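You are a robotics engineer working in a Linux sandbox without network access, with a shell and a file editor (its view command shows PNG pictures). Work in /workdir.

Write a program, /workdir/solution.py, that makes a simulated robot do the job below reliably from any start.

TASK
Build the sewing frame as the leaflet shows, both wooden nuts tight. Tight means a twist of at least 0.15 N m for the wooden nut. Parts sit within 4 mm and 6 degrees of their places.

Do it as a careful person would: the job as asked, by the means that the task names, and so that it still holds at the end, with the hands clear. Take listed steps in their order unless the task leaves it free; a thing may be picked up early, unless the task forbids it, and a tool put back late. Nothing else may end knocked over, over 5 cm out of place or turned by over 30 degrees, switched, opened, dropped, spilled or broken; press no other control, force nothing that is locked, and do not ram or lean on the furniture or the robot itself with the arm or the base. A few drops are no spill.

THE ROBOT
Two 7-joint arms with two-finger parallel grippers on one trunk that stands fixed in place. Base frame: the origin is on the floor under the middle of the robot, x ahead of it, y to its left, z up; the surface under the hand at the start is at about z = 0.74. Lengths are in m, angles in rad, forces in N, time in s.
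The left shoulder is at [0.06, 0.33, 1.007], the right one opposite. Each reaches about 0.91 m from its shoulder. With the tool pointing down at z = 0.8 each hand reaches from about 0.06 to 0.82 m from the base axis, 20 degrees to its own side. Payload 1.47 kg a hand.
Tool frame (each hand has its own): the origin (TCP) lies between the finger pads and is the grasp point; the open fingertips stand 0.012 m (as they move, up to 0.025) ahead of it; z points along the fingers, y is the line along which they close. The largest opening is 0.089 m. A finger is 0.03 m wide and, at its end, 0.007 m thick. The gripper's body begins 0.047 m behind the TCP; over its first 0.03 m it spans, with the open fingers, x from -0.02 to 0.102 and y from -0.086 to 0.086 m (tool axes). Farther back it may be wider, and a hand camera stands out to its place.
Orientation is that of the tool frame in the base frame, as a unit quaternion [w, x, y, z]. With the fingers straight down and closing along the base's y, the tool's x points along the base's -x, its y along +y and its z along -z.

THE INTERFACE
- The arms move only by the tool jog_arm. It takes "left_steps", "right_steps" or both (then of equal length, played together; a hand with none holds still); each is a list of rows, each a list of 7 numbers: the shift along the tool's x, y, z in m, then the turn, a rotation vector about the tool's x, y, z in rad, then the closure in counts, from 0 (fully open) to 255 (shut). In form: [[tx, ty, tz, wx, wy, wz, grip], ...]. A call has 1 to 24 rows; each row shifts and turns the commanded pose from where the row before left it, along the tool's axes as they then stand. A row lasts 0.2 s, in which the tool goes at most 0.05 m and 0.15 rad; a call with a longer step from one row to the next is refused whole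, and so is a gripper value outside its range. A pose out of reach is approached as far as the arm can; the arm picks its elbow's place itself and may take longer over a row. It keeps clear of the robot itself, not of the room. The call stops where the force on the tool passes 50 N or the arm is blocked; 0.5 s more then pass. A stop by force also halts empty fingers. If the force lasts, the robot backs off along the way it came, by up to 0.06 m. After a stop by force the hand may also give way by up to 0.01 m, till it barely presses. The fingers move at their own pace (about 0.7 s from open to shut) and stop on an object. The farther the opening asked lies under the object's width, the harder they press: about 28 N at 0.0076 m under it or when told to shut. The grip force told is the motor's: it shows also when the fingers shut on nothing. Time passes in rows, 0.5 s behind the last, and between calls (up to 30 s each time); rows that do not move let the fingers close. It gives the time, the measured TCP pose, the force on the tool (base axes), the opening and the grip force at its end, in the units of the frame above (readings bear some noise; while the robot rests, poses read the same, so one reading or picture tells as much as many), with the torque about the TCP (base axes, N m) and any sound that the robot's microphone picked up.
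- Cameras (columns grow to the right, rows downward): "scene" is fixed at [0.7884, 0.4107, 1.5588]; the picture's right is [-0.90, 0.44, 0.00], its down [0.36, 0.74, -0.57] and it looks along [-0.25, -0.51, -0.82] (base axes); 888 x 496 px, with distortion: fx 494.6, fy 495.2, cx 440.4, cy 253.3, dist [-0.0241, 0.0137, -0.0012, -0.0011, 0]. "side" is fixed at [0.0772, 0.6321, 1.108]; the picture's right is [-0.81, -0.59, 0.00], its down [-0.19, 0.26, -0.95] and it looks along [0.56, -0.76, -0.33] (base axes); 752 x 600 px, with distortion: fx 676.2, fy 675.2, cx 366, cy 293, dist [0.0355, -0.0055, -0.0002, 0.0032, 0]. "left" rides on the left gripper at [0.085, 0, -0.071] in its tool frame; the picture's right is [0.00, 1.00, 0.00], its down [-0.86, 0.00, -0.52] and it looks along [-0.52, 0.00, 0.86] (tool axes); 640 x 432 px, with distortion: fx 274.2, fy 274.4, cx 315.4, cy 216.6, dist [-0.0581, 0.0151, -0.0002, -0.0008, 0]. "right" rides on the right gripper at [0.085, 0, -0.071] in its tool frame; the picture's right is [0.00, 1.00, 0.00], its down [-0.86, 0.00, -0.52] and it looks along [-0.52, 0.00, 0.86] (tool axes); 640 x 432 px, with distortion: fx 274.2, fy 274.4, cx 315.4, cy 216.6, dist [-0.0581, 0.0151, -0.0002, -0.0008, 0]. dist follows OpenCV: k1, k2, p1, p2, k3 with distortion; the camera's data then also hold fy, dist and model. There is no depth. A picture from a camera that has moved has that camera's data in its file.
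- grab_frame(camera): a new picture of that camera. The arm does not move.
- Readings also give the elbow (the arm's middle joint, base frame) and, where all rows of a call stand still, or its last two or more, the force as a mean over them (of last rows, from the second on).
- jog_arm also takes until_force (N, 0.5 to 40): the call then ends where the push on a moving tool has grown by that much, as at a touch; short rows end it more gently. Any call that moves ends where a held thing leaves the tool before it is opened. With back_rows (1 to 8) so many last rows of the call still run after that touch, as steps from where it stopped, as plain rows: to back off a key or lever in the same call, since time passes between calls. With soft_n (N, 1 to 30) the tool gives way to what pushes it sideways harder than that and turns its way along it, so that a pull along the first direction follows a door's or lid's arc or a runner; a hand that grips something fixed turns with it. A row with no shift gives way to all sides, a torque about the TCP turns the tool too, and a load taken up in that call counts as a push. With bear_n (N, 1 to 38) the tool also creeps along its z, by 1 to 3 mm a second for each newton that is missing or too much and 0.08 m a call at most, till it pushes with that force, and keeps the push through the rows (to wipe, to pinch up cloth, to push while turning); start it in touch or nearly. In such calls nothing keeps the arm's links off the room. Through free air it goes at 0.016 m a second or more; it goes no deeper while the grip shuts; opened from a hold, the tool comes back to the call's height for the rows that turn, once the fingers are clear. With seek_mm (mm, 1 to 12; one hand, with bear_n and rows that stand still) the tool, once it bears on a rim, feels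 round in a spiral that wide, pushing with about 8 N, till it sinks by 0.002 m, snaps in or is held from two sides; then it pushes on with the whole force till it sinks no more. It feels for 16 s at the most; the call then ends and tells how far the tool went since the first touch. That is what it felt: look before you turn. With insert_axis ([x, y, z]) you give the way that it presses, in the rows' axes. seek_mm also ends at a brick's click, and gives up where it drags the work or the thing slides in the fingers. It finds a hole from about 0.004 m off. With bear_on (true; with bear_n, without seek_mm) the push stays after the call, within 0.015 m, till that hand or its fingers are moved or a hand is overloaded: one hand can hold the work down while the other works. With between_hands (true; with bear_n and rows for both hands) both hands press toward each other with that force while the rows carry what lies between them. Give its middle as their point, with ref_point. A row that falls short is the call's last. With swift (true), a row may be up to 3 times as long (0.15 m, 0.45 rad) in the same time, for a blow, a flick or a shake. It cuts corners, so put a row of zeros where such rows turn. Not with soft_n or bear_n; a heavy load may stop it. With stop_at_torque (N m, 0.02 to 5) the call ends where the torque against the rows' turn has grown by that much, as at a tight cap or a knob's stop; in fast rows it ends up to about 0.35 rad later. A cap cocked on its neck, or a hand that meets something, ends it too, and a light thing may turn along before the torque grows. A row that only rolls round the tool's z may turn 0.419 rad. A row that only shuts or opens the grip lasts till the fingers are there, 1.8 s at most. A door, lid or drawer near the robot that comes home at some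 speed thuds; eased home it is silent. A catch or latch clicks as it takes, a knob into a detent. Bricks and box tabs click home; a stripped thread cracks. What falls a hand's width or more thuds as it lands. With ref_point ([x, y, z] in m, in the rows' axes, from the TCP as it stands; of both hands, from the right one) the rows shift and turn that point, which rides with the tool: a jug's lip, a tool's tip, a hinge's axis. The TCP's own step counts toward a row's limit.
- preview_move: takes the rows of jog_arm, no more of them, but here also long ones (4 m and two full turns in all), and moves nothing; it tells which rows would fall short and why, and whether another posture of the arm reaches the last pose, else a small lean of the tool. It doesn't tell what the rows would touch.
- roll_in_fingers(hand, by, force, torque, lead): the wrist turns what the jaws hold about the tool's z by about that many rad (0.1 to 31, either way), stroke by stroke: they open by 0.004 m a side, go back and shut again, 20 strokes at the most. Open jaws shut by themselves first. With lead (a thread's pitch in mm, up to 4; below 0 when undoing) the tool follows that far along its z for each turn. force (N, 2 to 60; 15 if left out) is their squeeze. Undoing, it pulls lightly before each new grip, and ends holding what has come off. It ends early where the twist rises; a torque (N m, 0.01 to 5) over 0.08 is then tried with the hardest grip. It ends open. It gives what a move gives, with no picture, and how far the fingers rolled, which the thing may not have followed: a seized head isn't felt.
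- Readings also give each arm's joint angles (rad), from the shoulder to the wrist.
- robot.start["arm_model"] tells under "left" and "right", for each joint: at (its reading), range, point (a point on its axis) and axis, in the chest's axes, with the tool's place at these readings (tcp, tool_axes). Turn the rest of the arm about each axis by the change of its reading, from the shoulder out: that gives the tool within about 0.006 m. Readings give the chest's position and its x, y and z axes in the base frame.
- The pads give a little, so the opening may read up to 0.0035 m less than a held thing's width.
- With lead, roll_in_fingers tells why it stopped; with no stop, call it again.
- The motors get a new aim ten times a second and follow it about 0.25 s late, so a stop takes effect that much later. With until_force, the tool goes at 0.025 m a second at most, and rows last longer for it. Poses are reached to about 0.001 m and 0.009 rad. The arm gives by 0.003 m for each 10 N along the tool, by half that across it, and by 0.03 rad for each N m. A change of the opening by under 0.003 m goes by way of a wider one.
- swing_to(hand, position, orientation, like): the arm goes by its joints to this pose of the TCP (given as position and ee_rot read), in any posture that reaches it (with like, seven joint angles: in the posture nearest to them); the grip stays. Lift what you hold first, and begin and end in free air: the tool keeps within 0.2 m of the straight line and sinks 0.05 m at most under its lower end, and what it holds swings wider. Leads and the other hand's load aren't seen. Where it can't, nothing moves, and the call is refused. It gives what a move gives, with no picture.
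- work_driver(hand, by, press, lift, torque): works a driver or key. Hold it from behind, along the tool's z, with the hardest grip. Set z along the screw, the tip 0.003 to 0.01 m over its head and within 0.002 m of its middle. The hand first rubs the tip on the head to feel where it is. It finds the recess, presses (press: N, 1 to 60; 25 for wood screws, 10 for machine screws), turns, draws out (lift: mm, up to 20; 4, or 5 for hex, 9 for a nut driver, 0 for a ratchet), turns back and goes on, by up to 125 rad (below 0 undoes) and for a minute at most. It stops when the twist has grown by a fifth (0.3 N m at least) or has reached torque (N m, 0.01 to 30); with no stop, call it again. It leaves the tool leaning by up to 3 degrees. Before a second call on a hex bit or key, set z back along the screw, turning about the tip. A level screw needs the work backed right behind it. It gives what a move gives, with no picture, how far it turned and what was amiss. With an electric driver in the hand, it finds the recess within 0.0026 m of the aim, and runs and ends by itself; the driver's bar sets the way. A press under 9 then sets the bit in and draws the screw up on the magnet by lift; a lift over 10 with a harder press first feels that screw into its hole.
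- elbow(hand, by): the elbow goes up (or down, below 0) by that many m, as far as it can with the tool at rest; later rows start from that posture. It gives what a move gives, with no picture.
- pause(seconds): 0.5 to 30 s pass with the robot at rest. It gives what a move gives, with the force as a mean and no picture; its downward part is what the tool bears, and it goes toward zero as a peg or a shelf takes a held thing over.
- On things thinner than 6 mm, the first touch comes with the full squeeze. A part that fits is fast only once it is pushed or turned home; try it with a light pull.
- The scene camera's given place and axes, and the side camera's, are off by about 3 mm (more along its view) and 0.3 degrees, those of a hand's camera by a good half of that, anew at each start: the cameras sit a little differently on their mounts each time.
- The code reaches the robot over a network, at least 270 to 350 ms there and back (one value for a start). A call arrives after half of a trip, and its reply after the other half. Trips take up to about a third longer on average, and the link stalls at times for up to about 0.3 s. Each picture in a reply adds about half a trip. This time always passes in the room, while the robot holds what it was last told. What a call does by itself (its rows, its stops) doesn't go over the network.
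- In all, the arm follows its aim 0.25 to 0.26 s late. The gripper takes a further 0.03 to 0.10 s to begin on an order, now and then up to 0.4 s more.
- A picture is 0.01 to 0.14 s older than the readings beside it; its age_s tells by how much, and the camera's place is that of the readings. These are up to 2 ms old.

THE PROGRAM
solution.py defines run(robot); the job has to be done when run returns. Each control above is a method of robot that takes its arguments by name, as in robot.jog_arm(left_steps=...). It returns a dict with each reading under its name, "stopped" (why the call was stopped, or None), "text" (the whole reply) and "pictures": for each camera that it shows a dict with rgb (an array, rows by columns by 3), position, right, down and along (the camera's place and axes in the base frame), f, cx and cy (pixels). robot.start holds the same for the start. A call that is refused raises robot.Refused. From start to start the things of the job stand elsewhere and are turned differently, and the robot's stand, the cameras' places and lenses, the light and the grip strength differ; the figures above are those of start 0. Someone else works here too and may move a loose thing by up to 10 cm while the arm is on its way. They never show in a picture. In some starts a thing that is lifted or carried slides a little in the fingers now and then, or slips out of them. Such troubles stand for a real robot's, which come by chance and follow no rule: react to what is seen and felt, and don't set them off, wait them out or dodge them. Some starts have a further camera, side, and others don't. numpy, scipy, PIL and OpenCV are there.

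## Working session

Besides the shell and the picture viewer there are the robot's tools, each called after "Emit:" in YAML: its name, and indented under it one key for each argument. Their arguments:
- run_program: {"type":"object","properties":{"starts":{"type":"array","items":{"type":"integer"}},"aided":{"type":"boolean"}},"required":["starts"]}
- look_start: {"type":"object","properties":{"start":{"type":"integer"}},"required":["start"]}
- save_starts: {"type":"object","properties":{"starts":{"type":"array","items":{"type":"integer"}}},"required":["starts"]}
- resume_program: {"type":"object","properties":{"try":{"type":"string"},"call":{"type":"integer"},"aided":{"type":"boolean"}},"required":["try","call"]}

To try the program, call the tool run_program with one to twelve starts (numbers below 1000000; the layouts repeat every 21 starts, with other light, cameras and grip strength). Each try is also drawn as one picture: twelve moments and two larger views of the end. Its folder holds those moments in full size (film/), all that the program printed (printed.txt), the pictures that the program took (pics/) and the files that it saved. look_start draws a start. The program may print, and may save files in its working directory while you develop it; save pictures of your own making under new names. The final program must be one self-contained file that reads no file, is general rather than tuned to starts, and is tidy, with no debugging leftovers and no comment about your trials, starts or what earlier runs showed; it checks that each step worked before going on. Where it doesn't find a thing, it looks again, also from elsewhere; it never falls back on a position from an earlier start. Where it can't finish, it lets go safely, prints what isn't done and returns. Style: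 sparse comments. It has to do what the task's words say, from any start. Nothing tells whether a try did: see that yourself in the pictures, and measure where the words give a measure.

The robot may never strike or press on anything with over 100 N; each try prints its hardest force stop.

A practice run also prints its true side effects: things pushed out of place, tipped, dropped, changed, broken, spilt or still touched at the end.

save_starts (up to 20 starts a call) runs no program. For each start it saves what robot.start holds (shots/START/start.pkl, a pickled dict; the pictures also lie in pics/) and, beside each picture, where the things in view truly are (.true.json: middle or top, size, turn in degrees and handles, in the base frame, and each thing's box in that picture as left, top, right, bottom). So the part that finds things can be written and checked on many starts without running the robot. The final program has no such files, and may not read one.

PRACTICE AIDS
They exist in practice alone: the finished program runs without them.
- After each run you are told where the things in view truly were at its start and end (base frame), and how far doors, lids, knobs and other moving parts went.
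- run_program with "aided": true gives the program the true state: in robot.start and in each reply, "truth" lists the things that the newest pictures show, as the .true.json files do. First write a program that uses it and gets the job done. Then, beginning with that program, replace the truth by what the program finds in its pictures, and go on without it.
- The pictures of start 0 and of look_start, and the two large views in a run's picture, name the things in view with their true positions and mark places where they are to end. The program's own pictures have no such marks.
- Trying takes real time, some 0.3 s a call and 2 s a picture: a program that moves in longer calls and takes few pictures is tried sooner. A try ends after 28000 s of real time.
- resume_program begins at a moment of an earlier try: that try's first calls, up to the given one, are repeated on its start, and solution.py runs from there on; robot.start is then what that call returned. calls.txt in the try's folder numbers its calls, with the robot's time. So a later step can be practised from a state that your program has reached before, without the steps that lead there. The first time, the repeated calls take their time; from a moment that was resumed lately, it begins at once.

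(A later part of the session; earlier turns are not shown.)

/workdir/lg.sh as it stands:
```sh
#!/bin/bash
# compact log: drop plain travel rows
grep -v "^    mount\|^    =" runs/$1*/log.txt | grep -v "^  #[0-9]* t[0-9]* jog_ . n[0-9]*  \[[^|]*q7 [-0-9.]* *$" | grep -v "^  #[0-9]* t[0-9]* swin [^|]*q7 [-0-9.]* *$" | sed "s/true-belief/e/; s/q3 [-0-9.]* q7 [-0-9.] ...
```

Emit:
run_program:
  starts: [3,12,9,11,13,14,15,17,18,19]
  aided: true

```text
start 3: the program ran to its end; ended at 1715 s after 726 calls; force stops 0; side effects: none; picture: runs/022_start3/film.png
truly, at the start (base frame, m): frame bed middle [0.715, -0.13, 0.755], turned -90.0 degrees; upright middle [0.829, -0.077, 0.828], turned 46.0 degrees; upright middle [0.588, 0.101, 0.828], turned 162.0 degrees; crossbar middle [0.614, -0.11, 0.748], turned -92.0 degrees; gate strip middle [0.53, -0.136, 0.751], turned -90.0 degrees; sewing key middle [0.575, -0.34, 0.777], turned -90.0 degrees; cord peg middle [0.554, -0.255, 0.763], turned -72.0 degrees; sewing key middle [0.619, -0.34, 0.777], turned -90.0 degrees; cord peg middle [0.544, -0.419, 0.763], turned -2.0 degrees; sewing key middle [0.663, -0.34, 0.777], turned -90.0 degrees; cord peg middle [0.582, -0.395, 0.763], turned -179.0 degrees; wooden nut middle [0.552, 0.031, 0.747], turned 124.0 degrees; wooden nut middle [0.559, 0.199, 0.747], turned 125.0 degrees; peg block middle [0.685, -0.34, 0.757], turned -90.0 degrees; cover of the sketches book middle [0.408, -0.715, 0.771], turned to -0.0 degrees (shut 0.0, open 178.0); notebook middle [0.406, -0.715, 0.764], turned 0.0 degrees
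truly, at the end (base frame, m): frame bed middle [0.715, -0.13, 0.755], turned -90.0 degrees; upright middle [0.693, -0.015, 0.836], turned 89.0 degrees; upright middle [0.693, -0.245, 0.836], turned 177.0 degrees; crossbar middle [0.692, -0.13, 0.898], turned -90.0 degrees; gate strip middle [0.67, -0.13, 0.769], turned -90.0 degrees; sewing key middle [0.705, -0.185, 0.773], turned -90.0 degrees; cord peg middle [0.693, -0.076, 0.903], turned -4.0 degrees; sewing key middle [0.705, -0.076, 0.773], turned -90.0 degrees; cord peg middle [0.692, -0.13, 0.903], turned -2.0 degrees; sewing key middle [0.705, -0.13, 0.773], turned -90.0 degrees; cord peg middle [0.692, -0.185, 0.903], turned 0.0 degrees; wooden nut middle [0.693, -0.245, 0.913], turned 101.0 degrees; wooden nut middle [0.693, -0.015, 0.914], turned 15.0 degrees; brown mailer right front ear middle [0.556, 0.393, 0.741], turned to -0.0 degrees (shut 90.0, open 0.0)
truly, parts that move: cover of the sketches book turns from 0 (shut) to 178 (open) degrees: -0 at the start, -0 to -0 on the way, -0 at the end; brown mailer right inner wall turns from 90 (shut) to 0 (open) degrees: -0 at the start, -0 to -0 on the way, -0 at the end; brown mailer right front ear turns from 90 (shut) to 0 (open) degrees: -0 at the start, -0 to -0 on the way, -0 at the end; brown mailer right wall top turns from 90 (shut) to 0 (open) degrees: -0 at the start, -0 to -0 on the way, -0 at the end; cover of the day book book turns from 0 (shut) to 178 (open) degrees: -0 at the start, -0 to -0 on the way, -0 at the end
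Trouble: the key doesn't look seated.
Trouble: the nut doesn't look seated.
Trouble: the peg slipped out.
Trouble: the fingers missed the peg.
Trouble: no free path.
The sewing frame is built.
VERDICT ok worst 1.2 []

start 12: the program ran to its end; ended at 1588 s after 603 calls; force stops 0; side effects: none; picture: runs/022_start12/film.png
truly, at the start (base frame, m): frame bed middle [0.711, -0.096, 0.755], turned -89.0 degrees; upright middle [0.574, 0.231, 0.828], turned 9.0 degrees; upright middle [0.613, 0.176, 0.828], turned 44.0 degrees; crossbar middle [0.606, -0.035, 0.748], turned -93.0 degrees; gate strip middle [0.544, -0.15, 0.751], turned -97.0 degrees; sewing key middle [0.534, -0.304, 0.777], turned -96.0 degrees; cord peg middle [0.606, -0.245, 0.763], turned 44.0 degrees; sewing key middle [0.577, -0.309, 0.777], turned -96.0 degrees; cord peg middle [0.82, -0.11, 0.763], turned -91.0 degrees; sewing key middle [0.621, -0.313, 0.777], turned -96.0 degrees; cord peg middle [0.503, -0.131, 0.763], turned 20.0 degrees; wooden nut middle [0.835, -0.046, 0.747], turned 86.0 degrees; wooden nut middle [0.532, -0.005, 0.747], turned 143.0 degrees; peg block middle [0.643, -0.316, 0.757], turned -96.0 degrees
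truly, at the end (base frame, m): frame bed middle [0.708, -0.093, 0.755], turned -88.0 degrees; upright middle [0.681, 0.022, 0.836], turned 1.0 degrees; upright middle [0.689, -0.208, 0.836], turned 0.0 degrees; crossbar middle [0.685, -0.094, 0.898], turned -88.0 degrees; gate strip middle [0.663, -0.094, 0.769], turned -88.0 degrees; sewing key middle [0.698, -0.093, 0.773], turned -88.0 degrees; cord peg middle [0.684, -0.039, 0.903], turned 61.0 degrees; sewing key middle [0.695, -0.039, 0.773], turned -88.0 degrees; cord peg middle [0.685, -0.094, 0.903], turned -29.0 degrees; sewing key middle [0.699, -0.148, 0.773], turned -88.0 degrees; cord peg middle [0.687, -0.15, 0.903], turned 22.0 degrees; wooden nut middle [0.681, 0.022, 0.913], turned 9.0 degrees; wooden nut middle [0.689, -0.208, 0.913], turned 140.0 degrees; endpaper sheet middle [0.11, -0.665, 1.06]; brown mailer right front ear middle [0.556, 0.442, 0.741], turned to -0.0 degrees (shut 90.0, open 0.0)
truly, parts that move: brown mailer right front ear turns from 90 (shut) to 0 (open) degrees: -0 at the start, -0 to -0 on the way, -0 at the end; brown mailer right inner wall turns from 90 (shut) to 0 (open) degrees: -0 at the start, -0 to -0 on the way, -0 at the end; cover of the sketches book turns from 0 (shut) to 178 (open) degrees: -0 at the start, -0 to -0 on the way, -0 at the end; cover of the day book book turns from 0 (shut) to 178 (open) degrees: -0 at the start, -0 to -0 on the way, -0 at the end; brown mailer right wall top turns from 90 (shut) to 0 (open) degrees: -0 at the start, -0 to -0 on the way, -0 at the end
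Trouble: the fingers lost the nut.
Trouble: jog_arm was refused (row 1 steps farther than a row can; nothing moved).
The sewing frame is built.
VERDICT ok worst 1.6 []

start 9: the program ran to its end; ended at 948 s after 342 calls; force stops 0; side effects: none; picture: runs/022_start9/film.png
truly, at the start (base frame, m): frame bed middle [0.517, -0.027, 0.755], turned -94.0 degrees; upright middle [0.387, 0.185, 0.828], turned 66.0 degrees; upright middle [0.369, 0.271, 0.828], turned -55.0 degrees; crossbar middle [0.395, -0.04, 0.748], turned -88.0 degrees; gate strip middle [0.337, -0.028, 0.751], turned -94.0 degrees; sewing key middle [0.406, -0.291, 0.777], turned -76.0 degrees; cord peg middle [0.333, -0.289, 0.763], turned 64.0 degrees; sewing key middle [0.449, -0.281, 0.777], turned -76.0 degrees; cord peg middle [0.657, -0.092, 0.763], turned -9.0 degrees; sewing key middle [0.492, -0.27, 0.777], turned -76.0 degrees; cord peg middle [0.6, -0.277, 0.77], turned -165.0 degrees; wooden nut middle [0.326, 0.1, 0.747], turned -138.0 degrees; wooden nut middle [0.644, 0.074, 0.747], turned -164.0 degrees; peg block middle [0.513, -0.265, 0.757], turned -76.0 degrees; upright block middle [0.545, 0.185, 0.755], turned -90.0 degrees; miniature book middle [0.485, 0.315, 0.749], turned -87.0 degrees
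truly, at the end (base frame, m): frame bed middle [0.517, -0.027, 0.755], turned -94.0 degrees; upright middle [0.487, -0.14, 0.836], turned 84.0 degrees; upright middle [0.503, 0.089, 0.836], turned -96.0 degrees; crossbar middle [0.494, -0.025, 0.898], turned -94.0 degrees; gate strip middle [0.471, -0.024, 0.769], turned -94.0 degrees; sewing key middle [0.511, 0.029, 0.773], turned -92.0 degrees; cord peg middle [0.495, -0.025, 0.903], turned 60.0 degrees; sewing key middle [0.507, -0.026, 0.773], turned 86.0 degrees; cord peg middle [0.499, 0.03, 0.903], turned -16.0 degrees; sewing key middle [0.503, -0.081, 0.773], turned -94.0 degrees; cord peg middle [0.491, -0.08, 0.903], turned -139.0 degrees; wooden nut middle [0.487, -0.14, 0.913], turned -177.0 degrees; wooden nut middle [0.503, 0.089, 0.913], turned 137.0 degrees; miniature book middle [0.485, 0.315, 0.749], turned -87.0 degrees; brown mailer right inner wall middle [0.435, 0.419, 0.741], turned to -0.0 degrees (shut 90.0, open 0.0); peg block middle [0.513, -0.265, 0.757], turned -76.0 degrees
truly, parts that move: brown mailer right inner wall turns from 90 (shut) to 0 (open) degrees: -0 at the start, -0 to -0 on the way, -0 at the end; brown mailer right wall top turns from 90 (shut) to 0 (open) degrees: -0 at the start, -0 to -0 on the way, -0 at the end; cover of the sketches book turns from 0 (shut) to 178 (open) degrees: -0 at the start, -0 to -0 on the way, -0 at the end; cover of the day book book turns from 0 (shut) to 178 (open) degrees: -0 at the start, -0 to -0 on the way, -0 at the end
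The sewing frame is built.
VERDICT ok worst 1.2 []

start 11: the program ran to its end; ended at 1580 s after 665 calls; force stops 0; side effects: none; picture: runs/022_start11/film.png
truly, at the start (base frame, m): frame bed middle [0.42, -0.021, 0.755], turned -84.0 degrees; upright middle [0.55, 0.089, 0.828], turned -154.0 degrees; upright middle [0.607, 0.244, 0.828], turned 27.0 degrees; crossbar middle [0.293, -0.009, 0.748], turned -95.0 degrees; gate strip middle [0.226, -0.02, 0.751], turned -78.0 degrees; sewing key middle [0.329, -0.222, 0.777], turned -88.0 degrees; cord peg middle [0.607, -0.281, 0.763], turned -50.0 degrees; sewing key middle [0.373, -0.22, 0.777], turned -88.0 degrees; cord peg middle [0.495, -0.293, 0.763], turned -49.0 degrees; sewing key middle [0.417, -0.218, 0.777], turned -88.0 degrees; cord peg middle [0.253, -0.29, 0.763], turned 176.0 degrees; wooden nut middle [0.321, 0.205, 0.747], turned -42.0 degrees; wooden nut middle [0.238, 0.273, 0.747], turned -129.0 degrees; upright block middle [0.445, 0.185, 0.755], turned -90.0 degrees; peg block middle [0.439, -0.217, 0.757], turned -88.0 degrees; miniature book middle [0.385, 0.315, 0.749], turned -87.0 degrees
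truly, at the end (base frame, m): frame bed middle [0.42, -0.021, 0.755], turned -84.0 degrees; upright middle [0.411, -0.137, 0.836], turned -176.0 degrees; upright middle [0.386, 0.092, 0.836], turned 4.0 degrees; crossbar middle [0.399, -0.022, 0.898], turned -84.0 degrees; gate strip middle [0.375, -0.025, 0.769], turned -84.0 degrees; sewing key middle [0.41, -0.022, 0.773], turned -84.0 degrees; cord peg middle [0.399, -0.022, 0.903], turned 1.0 degrees; sewing key middle [0.404, 0.034, 0.773], turned -84.0 degrees; cord peg middle [0.393, 0.033, 0.903], turned -42.0 degrees; sewing key middle [0.416, -0.076, 0.773], turned -85.0 degrees; cord peg middle [0.404, -0.076, 0.903], turned 167.0 degrees; wooden nut middle [0.411, -0.137, 0.913], turned 66.0 degrees; wooden nut middle [0.386, 0.092, 0.913], turned -85.0 degrees; miniature book middle [0.385, 0.315, 0.749], turned -87.0 degrees; brown mailer right inner wall middle [0.335, 0.419, 0.741], turned to -0.0 degrees (shut 90.0, open 0.0); peg block middle [0.438, -0.217, 0.757], turned -88.0 degrees
truly, parts that move: brown mailer right inner wall turns from 90 (shut) to 0 (open) degrees: -0 at the start, -0 to -0 on the way, -0 at the end; brown mailer right wall top turns from 90 (shut) to 0 (open) degrees: -0 at the start, -0 to -0 on the way, -0 at the end; brown mailer right lid wing turns from 90 (shut) to 0 (open) degrees: 0 at the start, 0 to 0 on the way, 0 at the end; cover of the sketches book turns from 0 (shut) to 178 (open) degrees: -0 at the start, -0 to -0 on the way, -0 at the end; cover of the day book book turns from 0 (shut) to 178 (open) degrees: -0 at the start, -0 to -0 on the way, -0 at the end
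Trouble: a move was cut short.
Trouble: the nut won't go in.
The sewing frame is built.
VERDICT ok worst 2.0 []

start 13: the program ran to its end; ended at 1032 s after 368 calls; force stops 0; side effects: none; picture: runs/022_start13/film.png
truly, at the start (base frame, m): frame bed middle [0.605, -0.04, 0.755], turned -91.0 degrees; upright middle [0.438, 0.035, 0.828], turned 85.0 degrees; upright middle [0.726, 0.102, 0.828], turned 53.0 degrees; crossbar middle [0.496, -0.055, 0.748], turned -87.0 degrees; gate strip middle [0.43, -0.085, 0.751], turned -104.0 degrees; sewing key middle [0.492, -0.275, 0.777], turned -89.0 degrees; cord peg middle [0.796, -0.31, 0.763], turned -154.0 degrees; sewing key middle [0.536, -0.274, 0.777], turned -89.0 degrees; cord peg middle [0.719, -0.039, 0.763], turned 158.0 degrees; sewing key middle [0.58, -0.273, 0.777], turned -89.0 degrees; cord peg middle [0.718, -0.127, 0.763], turned 42.0 degrees; wooden nut middle [0.445, 0.309, 0.747], turned 97.0 degrees; wooden nut middle [0.485, 0.163, 0.747], turned -105.0 degrees; upright block middle [0.645, 0.185, 0.755], turned -90.0 degrees; miniature book middle [0.585, 0.315, 0.749], turned -87.0 degrees; peg block middle [0.602, -0.272, 0.757], turned -89.0 degrees
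truly, at the end (base frame, m): frame bed middle [0.605, -0.04, 0.755], turned -91.0 degrees; upright middle [0.58, -0.155, 0.836], turned 86.0 degrees; upright middle [0.586, 0.075, 0.836], turned 86.0 degrees; crossbar middle [0.583, -0.04, 0.898], turned -91.0 degrees; gate strip middle [0.56, -0.04, 0.769], turned -91.0 degrees; sewing key middle [0.596, -0.041, 0.773], turned -91.0 degrees; cord peg middle [0.582, -0.095, 0.903], turned -65.0 degrees; sewing key middle [0.596, 0.015, 0.773], turned -91.0 degrees; cord peg middle [0.583, -0.04, 0.903], turned 157.0 degrees; sewing key middle [0.593, -0.095, 0.773], turned -91.0 degrees; cord peg middle [0.584, 0.014, 0.903], turned 41.0 degrees; wooden nut middle [0.586, 0.075, 0.913], turned 64.0 degrees; wooden nut middle [0.58, -0.155, 0.913], turned -92.0 degrees; brown mailer right front ear middle [0.456, 0.493, 0.741], turned to -0.0 degrees (shut 90.0, open 0.0); brown mailer right inner wall middle [0.535, 0.419, 0.741], turned to -0.0 degrees (shut 90.0, open 0.0); endpaper sheet middle [0.01, -0.615, 1.06]
truly, parts that move: brown mailer right front ear turns from 90 (shut) to 0 (open) degrees: -0 at the start, -0 to -0 on the way, -0 at the end; brown mailer right inner wall turns from 90 (shut) to 0 (open) degrees: -0 at the start, -0 to -0 on the way, -0 at the end; brown mailer right wall top turns from 90 (shut) to 0 (open) degrees: -0 at the start, -0 to -0 on the way, -0 at the end; cover of the sketches book turns from 0 (shut) to 178 (open) degrees: -0 at the start, -0 to -0 on the way, -0 at the end; cover of the day book book turns from 0 (shut) to 178 (open) degrees: -0 at the start, -0 to -0 on the way, -0 at the end
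Trouble: the fingers missed the nut.
The sewing frame is built.
VERDICT ok worst 1.6 []

start 14: the program ran to its end; ended at 1004 s after 345 calls; force stops 0; side effects: none; picture: runs/022_start14/film.png
truly, at the start (base frame, m): frame bed middle [0.655, -0.011, 0.755], turned -90.0 degrees; upright middle [0.784, 0.049, 0.828], turned -159.0 degrees; upright middle [0.796, 0.12, 0.828], turned 28.0 degrees; crossbar middle [0.532, 0.031, 0.748], turned 89.0 degrees; gate strip middle [0.476, -0.043, 0.751], turned -85.0 degrees; sewing key middle [0.525, -0.24, 0.777], turned -90.0 degrees; cord peg middle [0.495, -0.161, 0.763], turned 37.0 degrees; sewing key middle [0.569, -0.24, 0.777], turned -90.0 degrees; cord peg middle [0.666, -0.302, 0.763], turned 94.0 degrees; sewing key middle [0.613, -0.24, 0.777], turned -90.0 degrees; cord peg middle [0.596, -0.307, 0.763], turned -111.0 degrees; wooden nut middle [0.512, 0.272, 0.747], turned -115.0 degrees; wooden nut middle [0.476, 0.087, 0.747], turned 0.0 degrees; miniature book middle [0.635, 0.315, 0.749], turned -87.0 degrees; upright block middle [0.695, 0.185, 0.755], turned -90.0 degrees; brown mailer right inner wall middle [0.585, 0.419, 0.741], turned to -0.0 degrees (shut 90.0, open 0.0)
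truly, at the end (base frame, m): frame bed middle [0.655, -0.012, 0.755], turned -90.0 degrees; upright middle [0.633, -0.126, 0.836], turned 177.0 degrees; upright middle [0.634, 0.103, 0.836], turned -2.0 degrees; crossbar middle [0.635, -0.011, 0.898], turned 90.0 degrees; gate strip middle [0.61, -0.011, 0.769], turned -90.0 degrees; sewing key middle [0.646, -0.011, 0.773], turned -90.0 degrees; cord peg middle [0.635, 0.044, 0.903], turned 37.0 degrees; sewing key middle [0.645, 0.043, 0.773], turned -90.0 degrees; cord peg middle [0.635, -0.012, 0.903], turned 94.0 degrees; sewing key middle [0.645, -0.067, 0.773], turned -90.0 degrees; cord peg middle [0.635, -0.066, 0.903], turned -111.0 degrees; wooden nut middle [0.634, 0.103, 0.913], turned -164.0 degrees; wooden nut middle [0.634, -0.126, 0.913], turned -131.0 degrees; endpaper sheet middle [0.06, -0.615, 1.06]; brown mailer right front ear middle [0.506, 0.492, 0.741], turned to -0.0 degrees (shut 90.0, open 0.0); cover of the sketches book middle [0.358, -0.615, 0.771], turned to -0.0 degrees (shut 0.0, open 178.0)
truly, parts that move: brown mailer right inner wall turns from 90 (shut) to 0 (open) degrees: -0 at the start, -0 to -0 on the way, -0 at the end; brown mailer right front ear turns from 90 (shut) to 0 (open) degrees: -0 at the start, -0 to -0 on the way, -0 at the end; cover of the sketches book turns from 0 (shut) to 178 (open) degrees: -0 at the start, -0 to -0 on the way, -0 at the end; cover of the day book book turns from 0 (shut) to 178 (open) degrees: -0 at the start, -0 to -0 on the way, -0 at the end; brown mailer right wall top turns from 90 (shut) to 0 (open) degrees: -0 at the start, -0 to -0 on the way, -0 at the end; cover of the woodcuts book turns from 0 (shut) to 178 (open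) degrees: 0 at the start, 0 to 0 on the way, 0 at the end
The sewing frame is built.
VERDICT ok worst 2.3 []

start 15: the program ran to its end; ended at 257 s after 137 calls; force stops 0; side effects: none; picture: runs/022_start15/film.png
truly, at the start (base frame, m): frame bed middle [0.411, -0.048, 0.755], turned -91.0 degrees; upright middle [0.534, 0.101, 0.828], turned 12.0 degrees; upright middle [0.247, 0.187, 0.828], turned 32.0 degrees; crossbar middle [0.284, -0.032, 0.748], turned -90.0 degrees; gate strip middle [0.235, -0.106, 0.751], turned 90.0 degrees; sewing key middle [0.286, -0.259, 0.777], turned -83.0 degrees; cord peg middle [0.324, -0.314, 0.763], turned -110.0 degrees; sewing key middle [0.33, -0.254, 0.777], turned -83.0 degrees; cord peg middle [0.214, -0.286, 0.763], turned -142.0 degrees; sewing key middle [0.374, -0.249, 0.777], turned -83.0 degrees; cord peg middle [0.507, -0.101, 0.763], turned 112.0 degrees; wooden nut middle [0.293, 0.288, 0.747], turned -165.0 degrees; wooden nut middle [0.331, 0.197, 0.747], turned 9.0 degrees; peg block middle [0.395, -0.246, 0.757], turned -83.0 degrees; upright block middle [0.445, 0.185, 0.755], turned -90.0 degrees; frame leaflet middle [0.678, -0.062, 0.873], turned -92.0 degrees
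truly, at the end (base frame, m): frame bed middle [0.411, -0.048, 0.755], turned -91.0 degrees; upright middle [0.386, -0.163, 0.836], turned -1.0 degrees; upright middle [0.247, 0.187, 0.828], turned 32.0 degrees; crossbar middle [0.284, -0.032, 0.748], turned -90.0 degrees; gate strip middle [0.366, -0.047, 0.769], turned 89.0 degrees; sewing key middle [0.402, 0.007, 0.773], turned -91.0 degrees; cord peg middle [0.324, -0.314, 0.763], turned -110.0 degrees; sewing key middle [0.4, -0.048, 0.773], turned -91.0 degrees; cord peg middle [0.214, -0.286, 0.763], turned -142.0 degrees; sewing key middle [0.4, -0.102, 0.773], turned -91.0 degrees; cord peg middle [0.507, -0.101, 0.763], turned 112.0 degrees; wooden nut middle [0.293, 0.288, 0.747], turned -165.0 degrees; wooden nut middle [0.331, 0.197, 0.747], turned 9.0 degrees; peg block middle [0.395, -0.246, 0.757], turned -83.0 degrees; frame leaflet middle [0.678, -0.062, 0.873], turned -92.0 degrees; upright block middle [0.445, 0.185, 0.755], turned -90.0 degrees
truly, parts that move: brown mailer right inner wall turns from 90 (shut) to 0 (open) degrees: -0 at the start, -0 to -0 on the way, -0 at the end
    return _wrapreduction(a, np.maximum, 'max', axis, None, out,
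                          keepdims=keepdims, initial=initial, where=where)
    return ufunc.reduce(obj, axis, dtype, out, **passkwargs)
           ~~~~~~~~~~~~^^^^^^^^^^^^^^^^^^^^^^^^^^^^^^^^^^^^^
ValueError: zero-size array to reduction operation maximum which has no identity

VERDICT BAD worst 399.8 [('upright', 188, 0), ('crossbar', 184, 0), ('nut', 219, 0), ('nut', 400, 0), ('peg', 212, 0), ('peg', 191, 0), ('peg', 184, 0)]

start 17: the program ran to its end; ended at 1034 s after 371 calls; force stops 0; side effects: none; picture: runs/022_start17/film.png
truly, at the start (base frame, m): frame bed middle [0.511, -0.012, 0.755], turned -92.0 degrees; upright middle [0.643, 0.282, 0.828], turned 34.0 degrees; upright middle [0.643, 0.089, 0.828], turned -16.0 degrees; crossbar middle [0.395, 0.055, 0.748], turned -92.0 degrees; gate strip middle [0.33, -0.009, 0.751], turned 104.0 degrees; sewing key middle [0.401, -0.254, 0.777], turned -82.0 degrees; cord peg middle [0.693, -0.291, 0.763], turned 8.0 degrees; sewing key middle [0.445, -0.248, 0.777], turned -82.0 degrees; cord peg middle [0.612, -0.128, 0.763], turned 61.0 degrees; sewing key middle [0.488, -0.242, 0.777], turned -82.0 degrees; cord peg middle [0.322, -0.149, 0.763], turned -163.0 degrees; wooden nut middle [0.331, 0.156, 0.747], turned 121.0 degrees; wooden nut middle [0.322, 0.288, 0.747], turned 148.0 degrees; upright block middle [0.545, 0.185, 0.755], turned -90.0 degrees; peg block middle [0.51, -0.239, 0.757], turned -82.0 degrees; miniature book middle [0.485, 0.315, 0.749], turned -87.0 degrees
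truly, at the end (base frame, m): frame bed middle [0.511, -0.012, 0.755], turned -92.0 degrees; upright middle [0.493, 0.103, 0.836], turned -3.0 degrees; upright middle [0.486, -0.125, 0.836], turned -4.0 degrees; crossbar middle [0.489, -0.011, 0.898], turned -92.0 degrees; gate strip middle [0.466, -0.011, 0.769], turned 88.0 degrees; sewing key middle [0.503, 0.044, 0.773], turned -92.0 degrees; cord peg middle [0.488, -0.066, 0.903], turned 21.0 degrees; sewing key middle [0.502, -0.011, 0.773], turned -92.0 degrees; cord peg middle [0.489, -0.011, 0.903], turned 60.0 degrees; sewing key middle [0.499, -0.066, 0.773], turned -92.0 degrees; cord peg middle [0.491, 0.043, 0.903], turned 165.0 degrees; wooden nut middle [0.486, -0.125, 0.913], turned 59.0 degrees; wooden nut middle [0.494, 0.103, 0.913], turned 150.0 degrees; miniature book middle [0.485, 0.315, 0.749], turned -87.0 degrees; brown mailer right inner wall middle [0.435, 0.419, 0.741], turned to -0.0 degrees (shut 90.0, open 0.0); peg block middle [0.51, -0.239, 0.757], turned -82.0 degrees
truly, parts that move: brown mailer right inner wall turns from 90 (shut) to 0 (open) degrees: -0 at the start, -0 to -0 on the way, -0 at the end; brown mailer right wall top turns from 90 (shut) to 0 (open) degrees: -0 at the start, -0 to -0 on the way, -0 at the end; brown mailer right lid wing turns from 90 (shut) to 0 (open) degrees: 0 at the start, 0 to 0 on the way, 0 at the end; brown mailer right back ear turns from 90 (shut) to 0 (open) degrees: 0 at the start, 0 to 0 on the way, 0 at the end
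Trouble: the upright sits askew in the fingers.
The sewing frame is built.
VERDICT ok worst 1.4 []

start 18: the program ran to its end; ended at 950 s after 308 calls; force stops 0; side effects: none; picture: runs/022_start18/film.png
truly, at the start (base frame, m): frame bed middle [0.643, -0.088, 0.755], turned -102.0 degrees; upright middle [0.453, 0.214, 0.828], turned 11.0 degrees; upright middle [0.471, 0.111, 0.828], turned -165.0 degrees; crossbar middle [0.484, -0.073, 0.748], turned -92.0 degrees; gate strip middle [0.421, -0.061, 0.751], turned -97.0 degrees; sewing key middle [0.498, -0.303, 0.777], turned -89.0 degrees; cord peg middle [0.8, -0.363, 0.763], turned -41.0 degrees; sewing key middle [0.542, -0.302, 0.777], turned -89.0 degrees; cord peg middle [0.515, -0.363, 0.763], turned 49.0 degrees; sewing key middle [0.586, -0.301, 0.777], turned -89.0 degrees; cord peg middle [0.495, -0.238, 0.763], turned -125.0 degrees; wooden nut middle [0.691, 0.253, 0.747], turned 12.0 degrees; wooden nut middle [0.519, 0.172, 0.747], turned -137.0 degrees; peg block middle [0.608, -0.301, 0.757], turned -89.0 degrees; upright block middle [0.645, 0.135, 0.755], turned -90.0 degrees
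truly, at the end (base frame, m): frame bed middle [0.643, -0.088, 0.755], turned -102.0 degrees; upright middle [0.645, 0.028, 0.836], turned -14.0 degrees; upright middle [0.599, -0.196, 0.836], turned 167.0 degrees; crossbar middle [0.622, -0.084, 0.898], turned -102.0 degrees; gate strip middle [0.599, -0.08, 0.769], turned -102.0 degrees; sewing key middle [0.634, -0.087, 0.773], turned -102.0 degrees; cord peg middle [0.622, -0.084, 0.903], turned -38.0 degrees; sewing key middle [0.645, -0.033, 0.773], turned -102.0 degrees; cord peg middle [0.611, -0.137, 0.903], turned 36.0 degrees; sewing key middle [0.622, -0.141, 0.773], turned -101.0 degrees; cord peg middle [0.633, -0.03, 0.903], turned -137.0 degrees; wooden nut middle [0.646, 0.028, 0.913], turned -50.0 degrees; wooden nut middle [0.6, -0.197, 0.913], turned -177.0 degrees; brown mailer right front ear middle [0.456, 0.443, 0.741], turned to -0.0 degrees (shut 90.0, open 0.0); brown mailer right inner wall middle [0.535, 0.369, 0.741], turned to -0.0 degrees (shut 90.0, open 0.0); brown mailer right wall top middle [0.535, 0.4, 0.741], turned to -0.0 degrees (shut 90.0, open 0.0)
truly, parts that move: brown mailer right front ear turns from 90 (shut) to 0 (open) degrees: -0 at the start, -0 to -0 on the way, -0 at the end; brown mailer right inner wall turns from 90 (shut) to 0 (open) degrees: -0 at the start, -0 to -0 on the way, -0 at the end; brown mailer right wall top turns from 90 (shut) to 0 (open) degrees: -0 at the start, -0 to -0 on the way, -0 at the end; cover of the sketches book turns from 0 (shut) to 178 (open) degrees: -0 at the start, -0 to -0 on the way, -0 at the end; cover of the day book book turns from 0 (shut) to 178 (open) degrees: -0 at the start, -0 to -0 on the way, -0 at the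 end
The sewing frame is built.
VERDICT ok worst 1.8 []

start 19: the program ran to its end; ended at 1556 s after 660 calls; force stops 0; side effects: none; picture: runs/022_start19/film.png
truly, at the start (base frame, m): frame bed middle [0.692, -0.061, 0.755], turned -90.0 degrees; upright middle [0.797, -0.065, 0.828], turned -72.0 degrees; upright middle [0.584, 0.104, 0.828], turned -110.0 degrees; crossbar middle [0.583, -0.097, 0.748], turned -87.0 degrees; gate strip middle [0.469, -0.163, 0.751], turned -92.0 degrees; sewing key middle [0.532, -0.348, 0.777], turned -82.0 degrees; cord peg middle [0.695, -0.239, 0.763], turned -171.0 degrees; sewing key middle [0.576, -0.342, 0.777], turned -82.0 degrees; cord peg middle [0.792, -0.131, 0.763], turned 22.0 degrees; sewing key middle [0.619, -0.336, 0.777], turned -82.0 degrees; cord peg middle [0.63, -0.247, 0.763], turned 85.0 degrees; wooden nut middle [0.525, 0.132, 0.747], turned 166.0 degrees; wooden nut middle [0.541, 0.293, 0.747], turned 162.0 degrees; miniature book middle [0.635, 0.265, 0.749], turned -87.0 degrees; upright block middle [0.695, 0.135, 0.755], turned -90.0 degrees; brown mailer right inner wall middle [0.585, 0.369, 0.741], turned to -0.0 degrees (shut 90.0, open 0.0)
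truly, at the end (base frame, m): frame bed middle [0.692, -0.061, 0.755], turned -90.0 degrees; upright middle [0.67, -0.176, 0.836], turned -90.0 degrees; upright middle [0.671, 0.054, 0.836], turned -90.0 degrees; crossbar middle [0.729, -0.156, 0.778], turned -82.0 degrees; gate strip middle [0.648, -0.061, 0.769], turned -90.0 degrees; sewing key middle [0.683, -0.062, 0.773], turned -90.0 degrees; cord peg middle [0.695, -0.239, 0.763], turned -171.0 degrees; sewing key middle [0.682, -0.006, 0.773], turned -89.0 degrees; cord peg middle [0.792, -0.131, 0.763], turned 22.0 degrees; sewing key middle [0.683, -0.117, 0.773], turned -90.0 degrees; cord peg middle [0.63, -0.247, 0.763], turned 85.0 degrees; wooden nut middle [0.525, 0.132, 0.747], turned 166.0 degrees; wooden nut middle [0.541, 0.293, 0.747], turned 162.0 degrees; brown mailer right front ear middle [0.506, 0.442, 0.741], turned to -0.0 degrees (shut 90.0, open 0.0); endpaper sheet middle [0.06, -0.665, 1.06]
truly, parts that move: brown mailer right inner wall turns from 90 (shut) to 0 (open) degrees: -0 at the start, -0 to -0 on the way, -0 at the end; brown mailer right front ear turns from 90 (shut) to 0 (open) degrees: -0 at the start, -0 to -0 on the way, -0 at the end; brown mailer right lid wing turns from 90 (shut) to 0 (open) degrees: 0 at the start, 0 to 0 on the way, 0 at the end; brown mailer right wall top turns from 90 (shut) to 0 (open) degrees: -0 at the start, -0 to -0 on the way, -0 at the end; cover of the sketches book turns from 0 (shut) to 178 (open) degrees: -0 at the start, -0 to -0 on the way, -0 at the end; cover of the day book book turns from 0 (shut) to 178 (open) degrees: -0 at the start, -0 to -0 on the way, -0 at the end
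Trouble: the crossbar doesn't look seated.
Trouble: the crossbar isn't where it was.
Trouble: the crossbar isn't where it was.
Trouble: the crossbar isn't where it was.
Trouble: the crossbar isn't where it was.
Trouble: the crossbar isn't where it was.
Trouble: the crossbar isn't where it was.
Trouble: no loose crossbar was found.
Trouble: the crossbar isn't where it was.
Not fitted: 1 x crossbar, 2 x nut, 3 x peg
VERDICT BAD worst 378.6 [('crossbar', 164, 180), ('nut', 234, 0), ('nut', 379, 0), ('peg', 224, 0), ('peg', 198, 0), ('peg', 186, 0)]
```

```bash
cd /workdir; grep -A32 Traceback runs/022_start15/log.txt | grep -v "^    \^\|~~" | cut -c1-170 | tail -22; ./lg.sh 022_start15 170 | grep -B14 Traceback; echo ======; ./lg.sh 022_start19 190 > /tmp/l.txt; n=$(grep -n "> take crossbar" /tmp/l.txt | head -1 | cut -d: -f1); sed -n "$n,$((n+62))p" /tmp/l.txt
```

```text
  File "solution.py", line 1830, in run
    job.build()
  File "solution.py", line 1810, in build
    self.fit_next(self.next_kind())
  File "solution.py", line 1736, in fit_next
    self.check_tenon(part)
  File "solution.py", line 1876, in f
    try: r=g(self,*a,**k)
           ~^^^^^^^^^^^^^
  File "solution.py", line 1439, in check_tenon
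    if not self.track(upright, views, on_table(0.008), widen=(1,)):
  File "solution.py", line 1369, in track
    support = fit(trial, views, covers, freedom * scale, pivot)
  File "solution.py", line 1888, in fit
    T=part.T.copy(); m=part.middle; r=_fit(part,views,*a,**k)
  File "solution.py", line 405, in fit
    snap(part, views, covers, freedom, pivot)
  File "solution.py", line 386, in snap
    steps = np.clip(np.ceil(np.max(reaches, 0) / 1.2), 1, 14 if len(freedom) > 2 else 40).astype(int)
    return _wrapreduction(a, np.maximum, 'max', axis, None, out,
                          keepdims=keepdims, initial=initial, where=where)
    fit 0.48 l0.58 v1 moved [0.1 -0.5 0.1] [0. 0. 0.] bed e [0.4 -0.1 -0.1] yaw 0.3 tilt 0/0.0
    fit 0.26 l0.36 v2 moved [1.5 1.4 -3.7] [ 2.  -0.8  0. ] upright e [0.3 -0.9 -17.4] yaw 0.1 tilt 1/2.0
    fit 0.25 l0.33 v2 moved [1.3 1.1 -3.4] [ 2.6 -1.2  0. ] upright e [0.5 -0.6 -17.6] yaw 0.1 tilt 1/2.7
    fit 0.55 l0.72 v2 moved [1.4 1.2 -19.8] [ 0.5 -0.7  0. ] upright e [0.4 -0.8 -1.3] yaw 0.1 tilt 1/0.8
  #129 t244 r n7  5} [385.6 -162.4 962.8] F[1.0, 0.5, -0.1] w11.0  
  #130 t249 r n23  5} [386.1 -163.3 938.1] F[0.4, -0.5, -0.3] w11.0   20 : touch
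< insert upright e [-1.1 -0.5 -0.9] yaw 0.1 tilt 0/0.3 True
< put upright e [-1.1 -0.5 -0.9] yaw 0.1 tilt 0/0.3 
  #133 pic23 left
  #134 pic24 right
    fit 0.67 l0.75 v2 moved [0.1 -0.6 0.4] [0. 0. 0.] upright e [-0.0 -0.5 -0.4] yaw 0.3 tilt 0/0.0
    fit 0.66 l0.74 v2 moved [0.1 -0.6 -5.1] [0. 0. 0.] upright e [0.0 -0.6 -0.9] yaw 0.3 tilt 0/0.0
< inspect upright e [0.1 -1.1 0.0] yaw 0.3 tilt 0/0.0 True
> check_tenon upright[246.8 186.6 828.0] 
Traceback (most recent call last):
======
> take crossbar[583.1 -97.6 748.0] right cost 4.1 lean 10 w 30+14
  #150 t298 elbo r n0 {'by': 0.2} [621.3 -88.5 975.8] F[-0.4, -0.1, 0.0] w44.1  
  #152 t302 elbo r n0 {'by': 0.2} [583.5 -102.2 819.2] F[-0.2, -0.7, -0.9] w44.1  
  #154 pic31 right
    fit 0.32 l0.39 v1 moved [0.5 -3.9 0.0] [0.  0.  0.5] crossbar e [4.4 -62.5 0.0] yaw -0.3 tilt 0/0.0
  #156 t308 r n12  5} [583.8 -104.4 769.2] F[-0.1, -0.9, -0.3] w44.1  
< take crossbar e [3.6 -62.6 -0.5] yaw -0.1 tilt 0/0.1 
> put crossbar[584.4 -102.4 797.5] right cost 4.1 lean 10 w 30+14
  #160 pic32 right
    held crossbar e [-0.2 -62.2 -3.0] yaw -0.0 tilt 2/0.2
    fit 0.98 l0.99 v1 moved [-0.6 -0.0 0.0] [0. 0. 0.] bed e [0.6 0.6 0.0] yaw 0.1 tilt 0/0.0
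    fit 0.56 l0.19 v1 moved [-1.7 -0.0 -0.0] [0. 0. 0.] crossbar e [1.6 -62.2 -3.0] yaw -0.0 tilt 2/0.2
  #162 t318 r n7  5} [669.2 -63.8 957.8] F[0.1, 0.6, 0.0] w30.2  
  #163 t324 r n24  5} [669.0 -64.4 924.5] F[0.1, -0.5, 2.2] w30.2  
  #164 t326 r n8  5} [668.9 -63.8 912.6] F[0.3, -0.1, 1.9] w30.2  
< insert crossbar e [0.1 -59.0 20.4] yaw -0.1 tilt 20/0.2 True
< put crossbar e [0.1 -59.0 20.4] yaw -0.1 tilt 20/0.2 
  #167 pic33 right
    fit 0.28 l0.15 v1 moved [-1.1 0.0 -0.0] [0. 0. 0.] crossbar e [60.7 -94.4 -120.0] yaw 8.1 tilt 180/0.0
    fit 0.17 l0.13 v1 moved [-0.9 0.0 -3.9] [0. 0. 0.] crossbar e [60.5 -94.4 -122.1] yaw 8.1 tilt 180/0.0
< inspect crossbar e [59.6 -94.4 -120.0] yaw 8.1 tilt 180/0.0 False
> resurvey  
  #172 pic34 left
  #174 pic35 left
  #178 pic36 left
  #182 t364 elbo r n0 {'by': 0.2} [457.2 -321.0 1034.9] F[0.3, 0.1, -0.1] w44.4  
  #184 t367 elbo r n0 {'by': 0.2} [495.8 -322.1 1012.0] F[-0.4, 1.5, -0.3] w44.4  
  #186 pic37 right
  #190 pic38 right
  #193 pic39 right
< resurvey  
> study crossbar[736.3 -210.2 778.0] 
  #195 pic40 right
  #198 pic41 right
  #205 pic42 right
    fit 0.31 l0.42 v3 moved [0.1 -0.4 0.0] [ 0.  0. -0.] crossbar e [-7.1 56.1 0.0] yaw -0.2 tilt 180/0.0
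    fit 0.24 l0.48 v3 moved [-0.4 0.5 0.2] [-0.6  0.5 -0.2] crossbar e [-6.6 55.2 -0.2] yaw -0.0 tilt 180/0.7
    fit 0.26 l0.37 v3 moved [0.0 0.0 0.0] [0. 0. 0.] crossbar e [-1.4 10.2 -6.9] yaw 0.7 tilt 180/41.0
< study crossbar e [-7.1 56.1 0.0] yaw -0.2 tilt 180/0.0 0.24
> resurvey  
  #210 t437 elbo l n0 {'by': 0.2} [564.8 90.3 1038.7] F[0.0, -0.4, -0.1] w25.2  
  #212 pic43 left
  #214 pic44 left
  #217 pic45 left
  #221 t458 elbo r n0 {'by': 0.2} [458.5 -322.2 1033.3] F[-0.2, -0.1, 0.1] w44.4  
  #224 pic46 right
  #228 pic47 right
  #231 pic48 right
< resurvey  
> study crossbar[441.8 217.4 757.2] 
  #235 t499 elbo l n0 {'by': 0.2} [438.0 215.1 910.1] F[0.1, 0.0, -0.1] w25.2  
  #237 pic49 left
  #242 pic50 left
  #245 pic51 left
    fit 0.17 l0.25 v3 moved [-0.0 -0.0 0.0] [-0. -0. -0.] crossbar e [288.8 -379.6 19.4] yaw 8.1 tilt 180/90.0
    fit 0.15 l0.24 v3 moved [-0.1 -0.1 -0.1] [-0.  -0.8  0. ] crossbar e [288.8 -379.5 19.5] yaw 8.0 tilt 180/90.8
    fit 0.13 l0.26 v3 moved [-0.0 -0.3 0.0] [0. 0. 0.] crossbar e [326.1 -405.3 0.3] yaw 9.5 tilt 180/57.3
< study crossbar e [288.8 -379.6 19.4] yaw 8.0 tilt 180/90.0 0.15
> resurvey  
  #251 pic52 left
  #253 t539 elbo l n0 {'by': 0.2} [555.9 -30.7 1009.8] F[-0.3, -0.1, -0.2] w25.2  
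  #255 t542 elbo l n0 {'by': 0.2} [569.5 -67.0 1011.3] F[0.2, 0.0, -0.3] w25.2  
  #257 pic53 left
```

```bash
cd /workdir && ./lg.sh 022_start12 200 > /tmp/l.txt; n=$(grep -n "lost the nut" /tmp/l.txt | head -1 | cut -d: -f1); grep -n "> screw" /tmp/l.txt; m=$(grep -n "> screw" /tmp/l.txt | head -2 | tail -1| cut -d: -f1); grep -n "TROUBLE" /tmp/l.txt; awk -v a=$((n-28)) -v b=$((n+3)) 'NR>=a&&NR<=b' /tmp/l.txt
```

```text
246:> screw nut[691.8 -211.3 922.9] right cost 1.9 lean 0 w 39+14
276:> screw nut[686.4 18.3 923.0] left cost 10.1 lean 10 w 39+14
318:> screw nut[686.5 19.0 917.4] right cost 12.4 lean 20 w 39+14
354:> screw nut[685.6 17.5 916.4] right cost 12.6 lean 20 w 39+14
292:< TROUBLE screw the fingers lost the nut nut e [10.0 -2.3 -2.5] yaw 9.5 tilt 3/0.0
331:< TROUBLE screw jog_arm was refused (row 1 steps farther than a row can; nothing moved) nut e [-12.5 -5.0 -1.4] yaw -5.9 tilt 5/0.5
  #275 t728 l n12  5} [558.6 102.9 769.3] F[0.4, 0.4, -0.1] w53.1  
< take nut e [-0.1 0.0 0.2] yaw 1.5 tilt 0/0.1 
> put nut[563.1 106.0 795.8] left cost 10.1 lean 10 w 39+14
  #279 pic51 left
    held nut e [0.0 -0.3 0.4] yaw 1.5 tilt 0/0.0
    fit 0.88 l0.88 v1 moved [0.5 -1.2 0.0] [ 0.   0.  -0.1] crossbar e [-0.0 -0.3 0.0] yaw -0.5 tilt 0/0.0
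    fit 0.91 l0.46 v1 moved [-0.0 -0.0 -0.0] [0. 0. 0.] nut e [0.0 -0.3 0.4] yaw 1.5 tilt 0/0.0
    fit 1.00 l0.00 v1 moved [0.0 0.0 0.0] [0. 0. 0.] 
  #281 t741 l n7  5} [681.5 19.0 955.7] F[0.6, -0.5, -0.7] w39.6  
  #282 t744 l n13  5} [681.6 18.9 945.4] F[0.3, -0.4, -0.1] w39.6   12 : touch
< insert nut e [-0.4 0.7 -0.0] yaw 1.5 tilt 0/0.3 True
< put nut e [-0.4 0.7 -0.0] yaw 1.5 tilt 0/0.3 
> screw nut[686.4 18.3 923.0] left cost 10.1 lean 10 w 39+14
  #287 t756 l n24 {'stop_at_torque': 0.196} [684.0 21.3 944.9] F[0.9, 0.8, 0.2] w39.9  
  #291 t768 l n24 {'stop_at_torque': 0.196} [683.2 20.1 944.9] F[0.3, 1.3, 1.0] w37.9  
  #295 t781 l n24 {'stop_at_torque': 0.196} [682.9 18.7 946.1] F[0.5, 3.3, 1.7] w39.9  
  #299 t793 l n24 {'stop_at_torque': 0.196} [680.3 24.4 944.5] F[1.1, 0.4, 0.6] w38.1  
  #303 t806 l n24 {'stop_at_torque': 0.196} [681.1 25.7 943.3] F[0.7, 0.6, 0.4] w40.0  
  #307 t818 l n24 {'stop_at_torque': 0.196} [681.1 25.6 942.6] F[0.2, -3.3, 0.0] w37.9  
  #311 t831 l n24 {'stop_at_torque': 0.196} [681.3 25.6 941.1] F[0.3, -4.1, -0.2] w40.2  
  #315 t844 l n24 {'stop_at_torque': 0.196} [683.3 21.5 941.3] F[0.2, -0.2, 0.0] w38.3  
  #322 t859 l n24 {'stop_at_torque': 0.196} [684.1 21.5 943.0] F[0.9, 1.0, -0.5] w40.0  
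  #326 t872 l n24 {'stop_at_torque': 0.196} [683.7 19.7 943.1] F[-1.0, 4.1, 0.0] w37.7  
  #330 t884 l n24 {'stop_at_torque': 0.196} [682.7 19.0 943.2] F[1.0, 2.6, 0.3] w40.2  
  #334 t896 l n24 {'stop_at_torque': 0.196} [680.2 23.0 942.6] F[1.2, 1.3, 0.7] w38.1  
  #338 t909 l n24 {'stop_at_torque': 0.196} [679.9 22.4 942.9] F[-0.5, 1.4, 0.4] w39.9  
  #342 t921 l n24 {'stop_at_torque': 0.196} [680.3 21.2 943.4] F[-0.7, 3.2, 1.3] w38.1  
  #346 t934 l n24 {'stop_at_torque': 0.196} [681.8 21.4 945.2] F[0.1, 5.1, 0.5] w40.1  
< TROUBLE screw the fingers lost the nut nut e [10.0 -2.3 -2.5] yaw 9.5 tilt 3/0.0
> resurvey  
  #357 pic52 left
  #361 pic53 left
```

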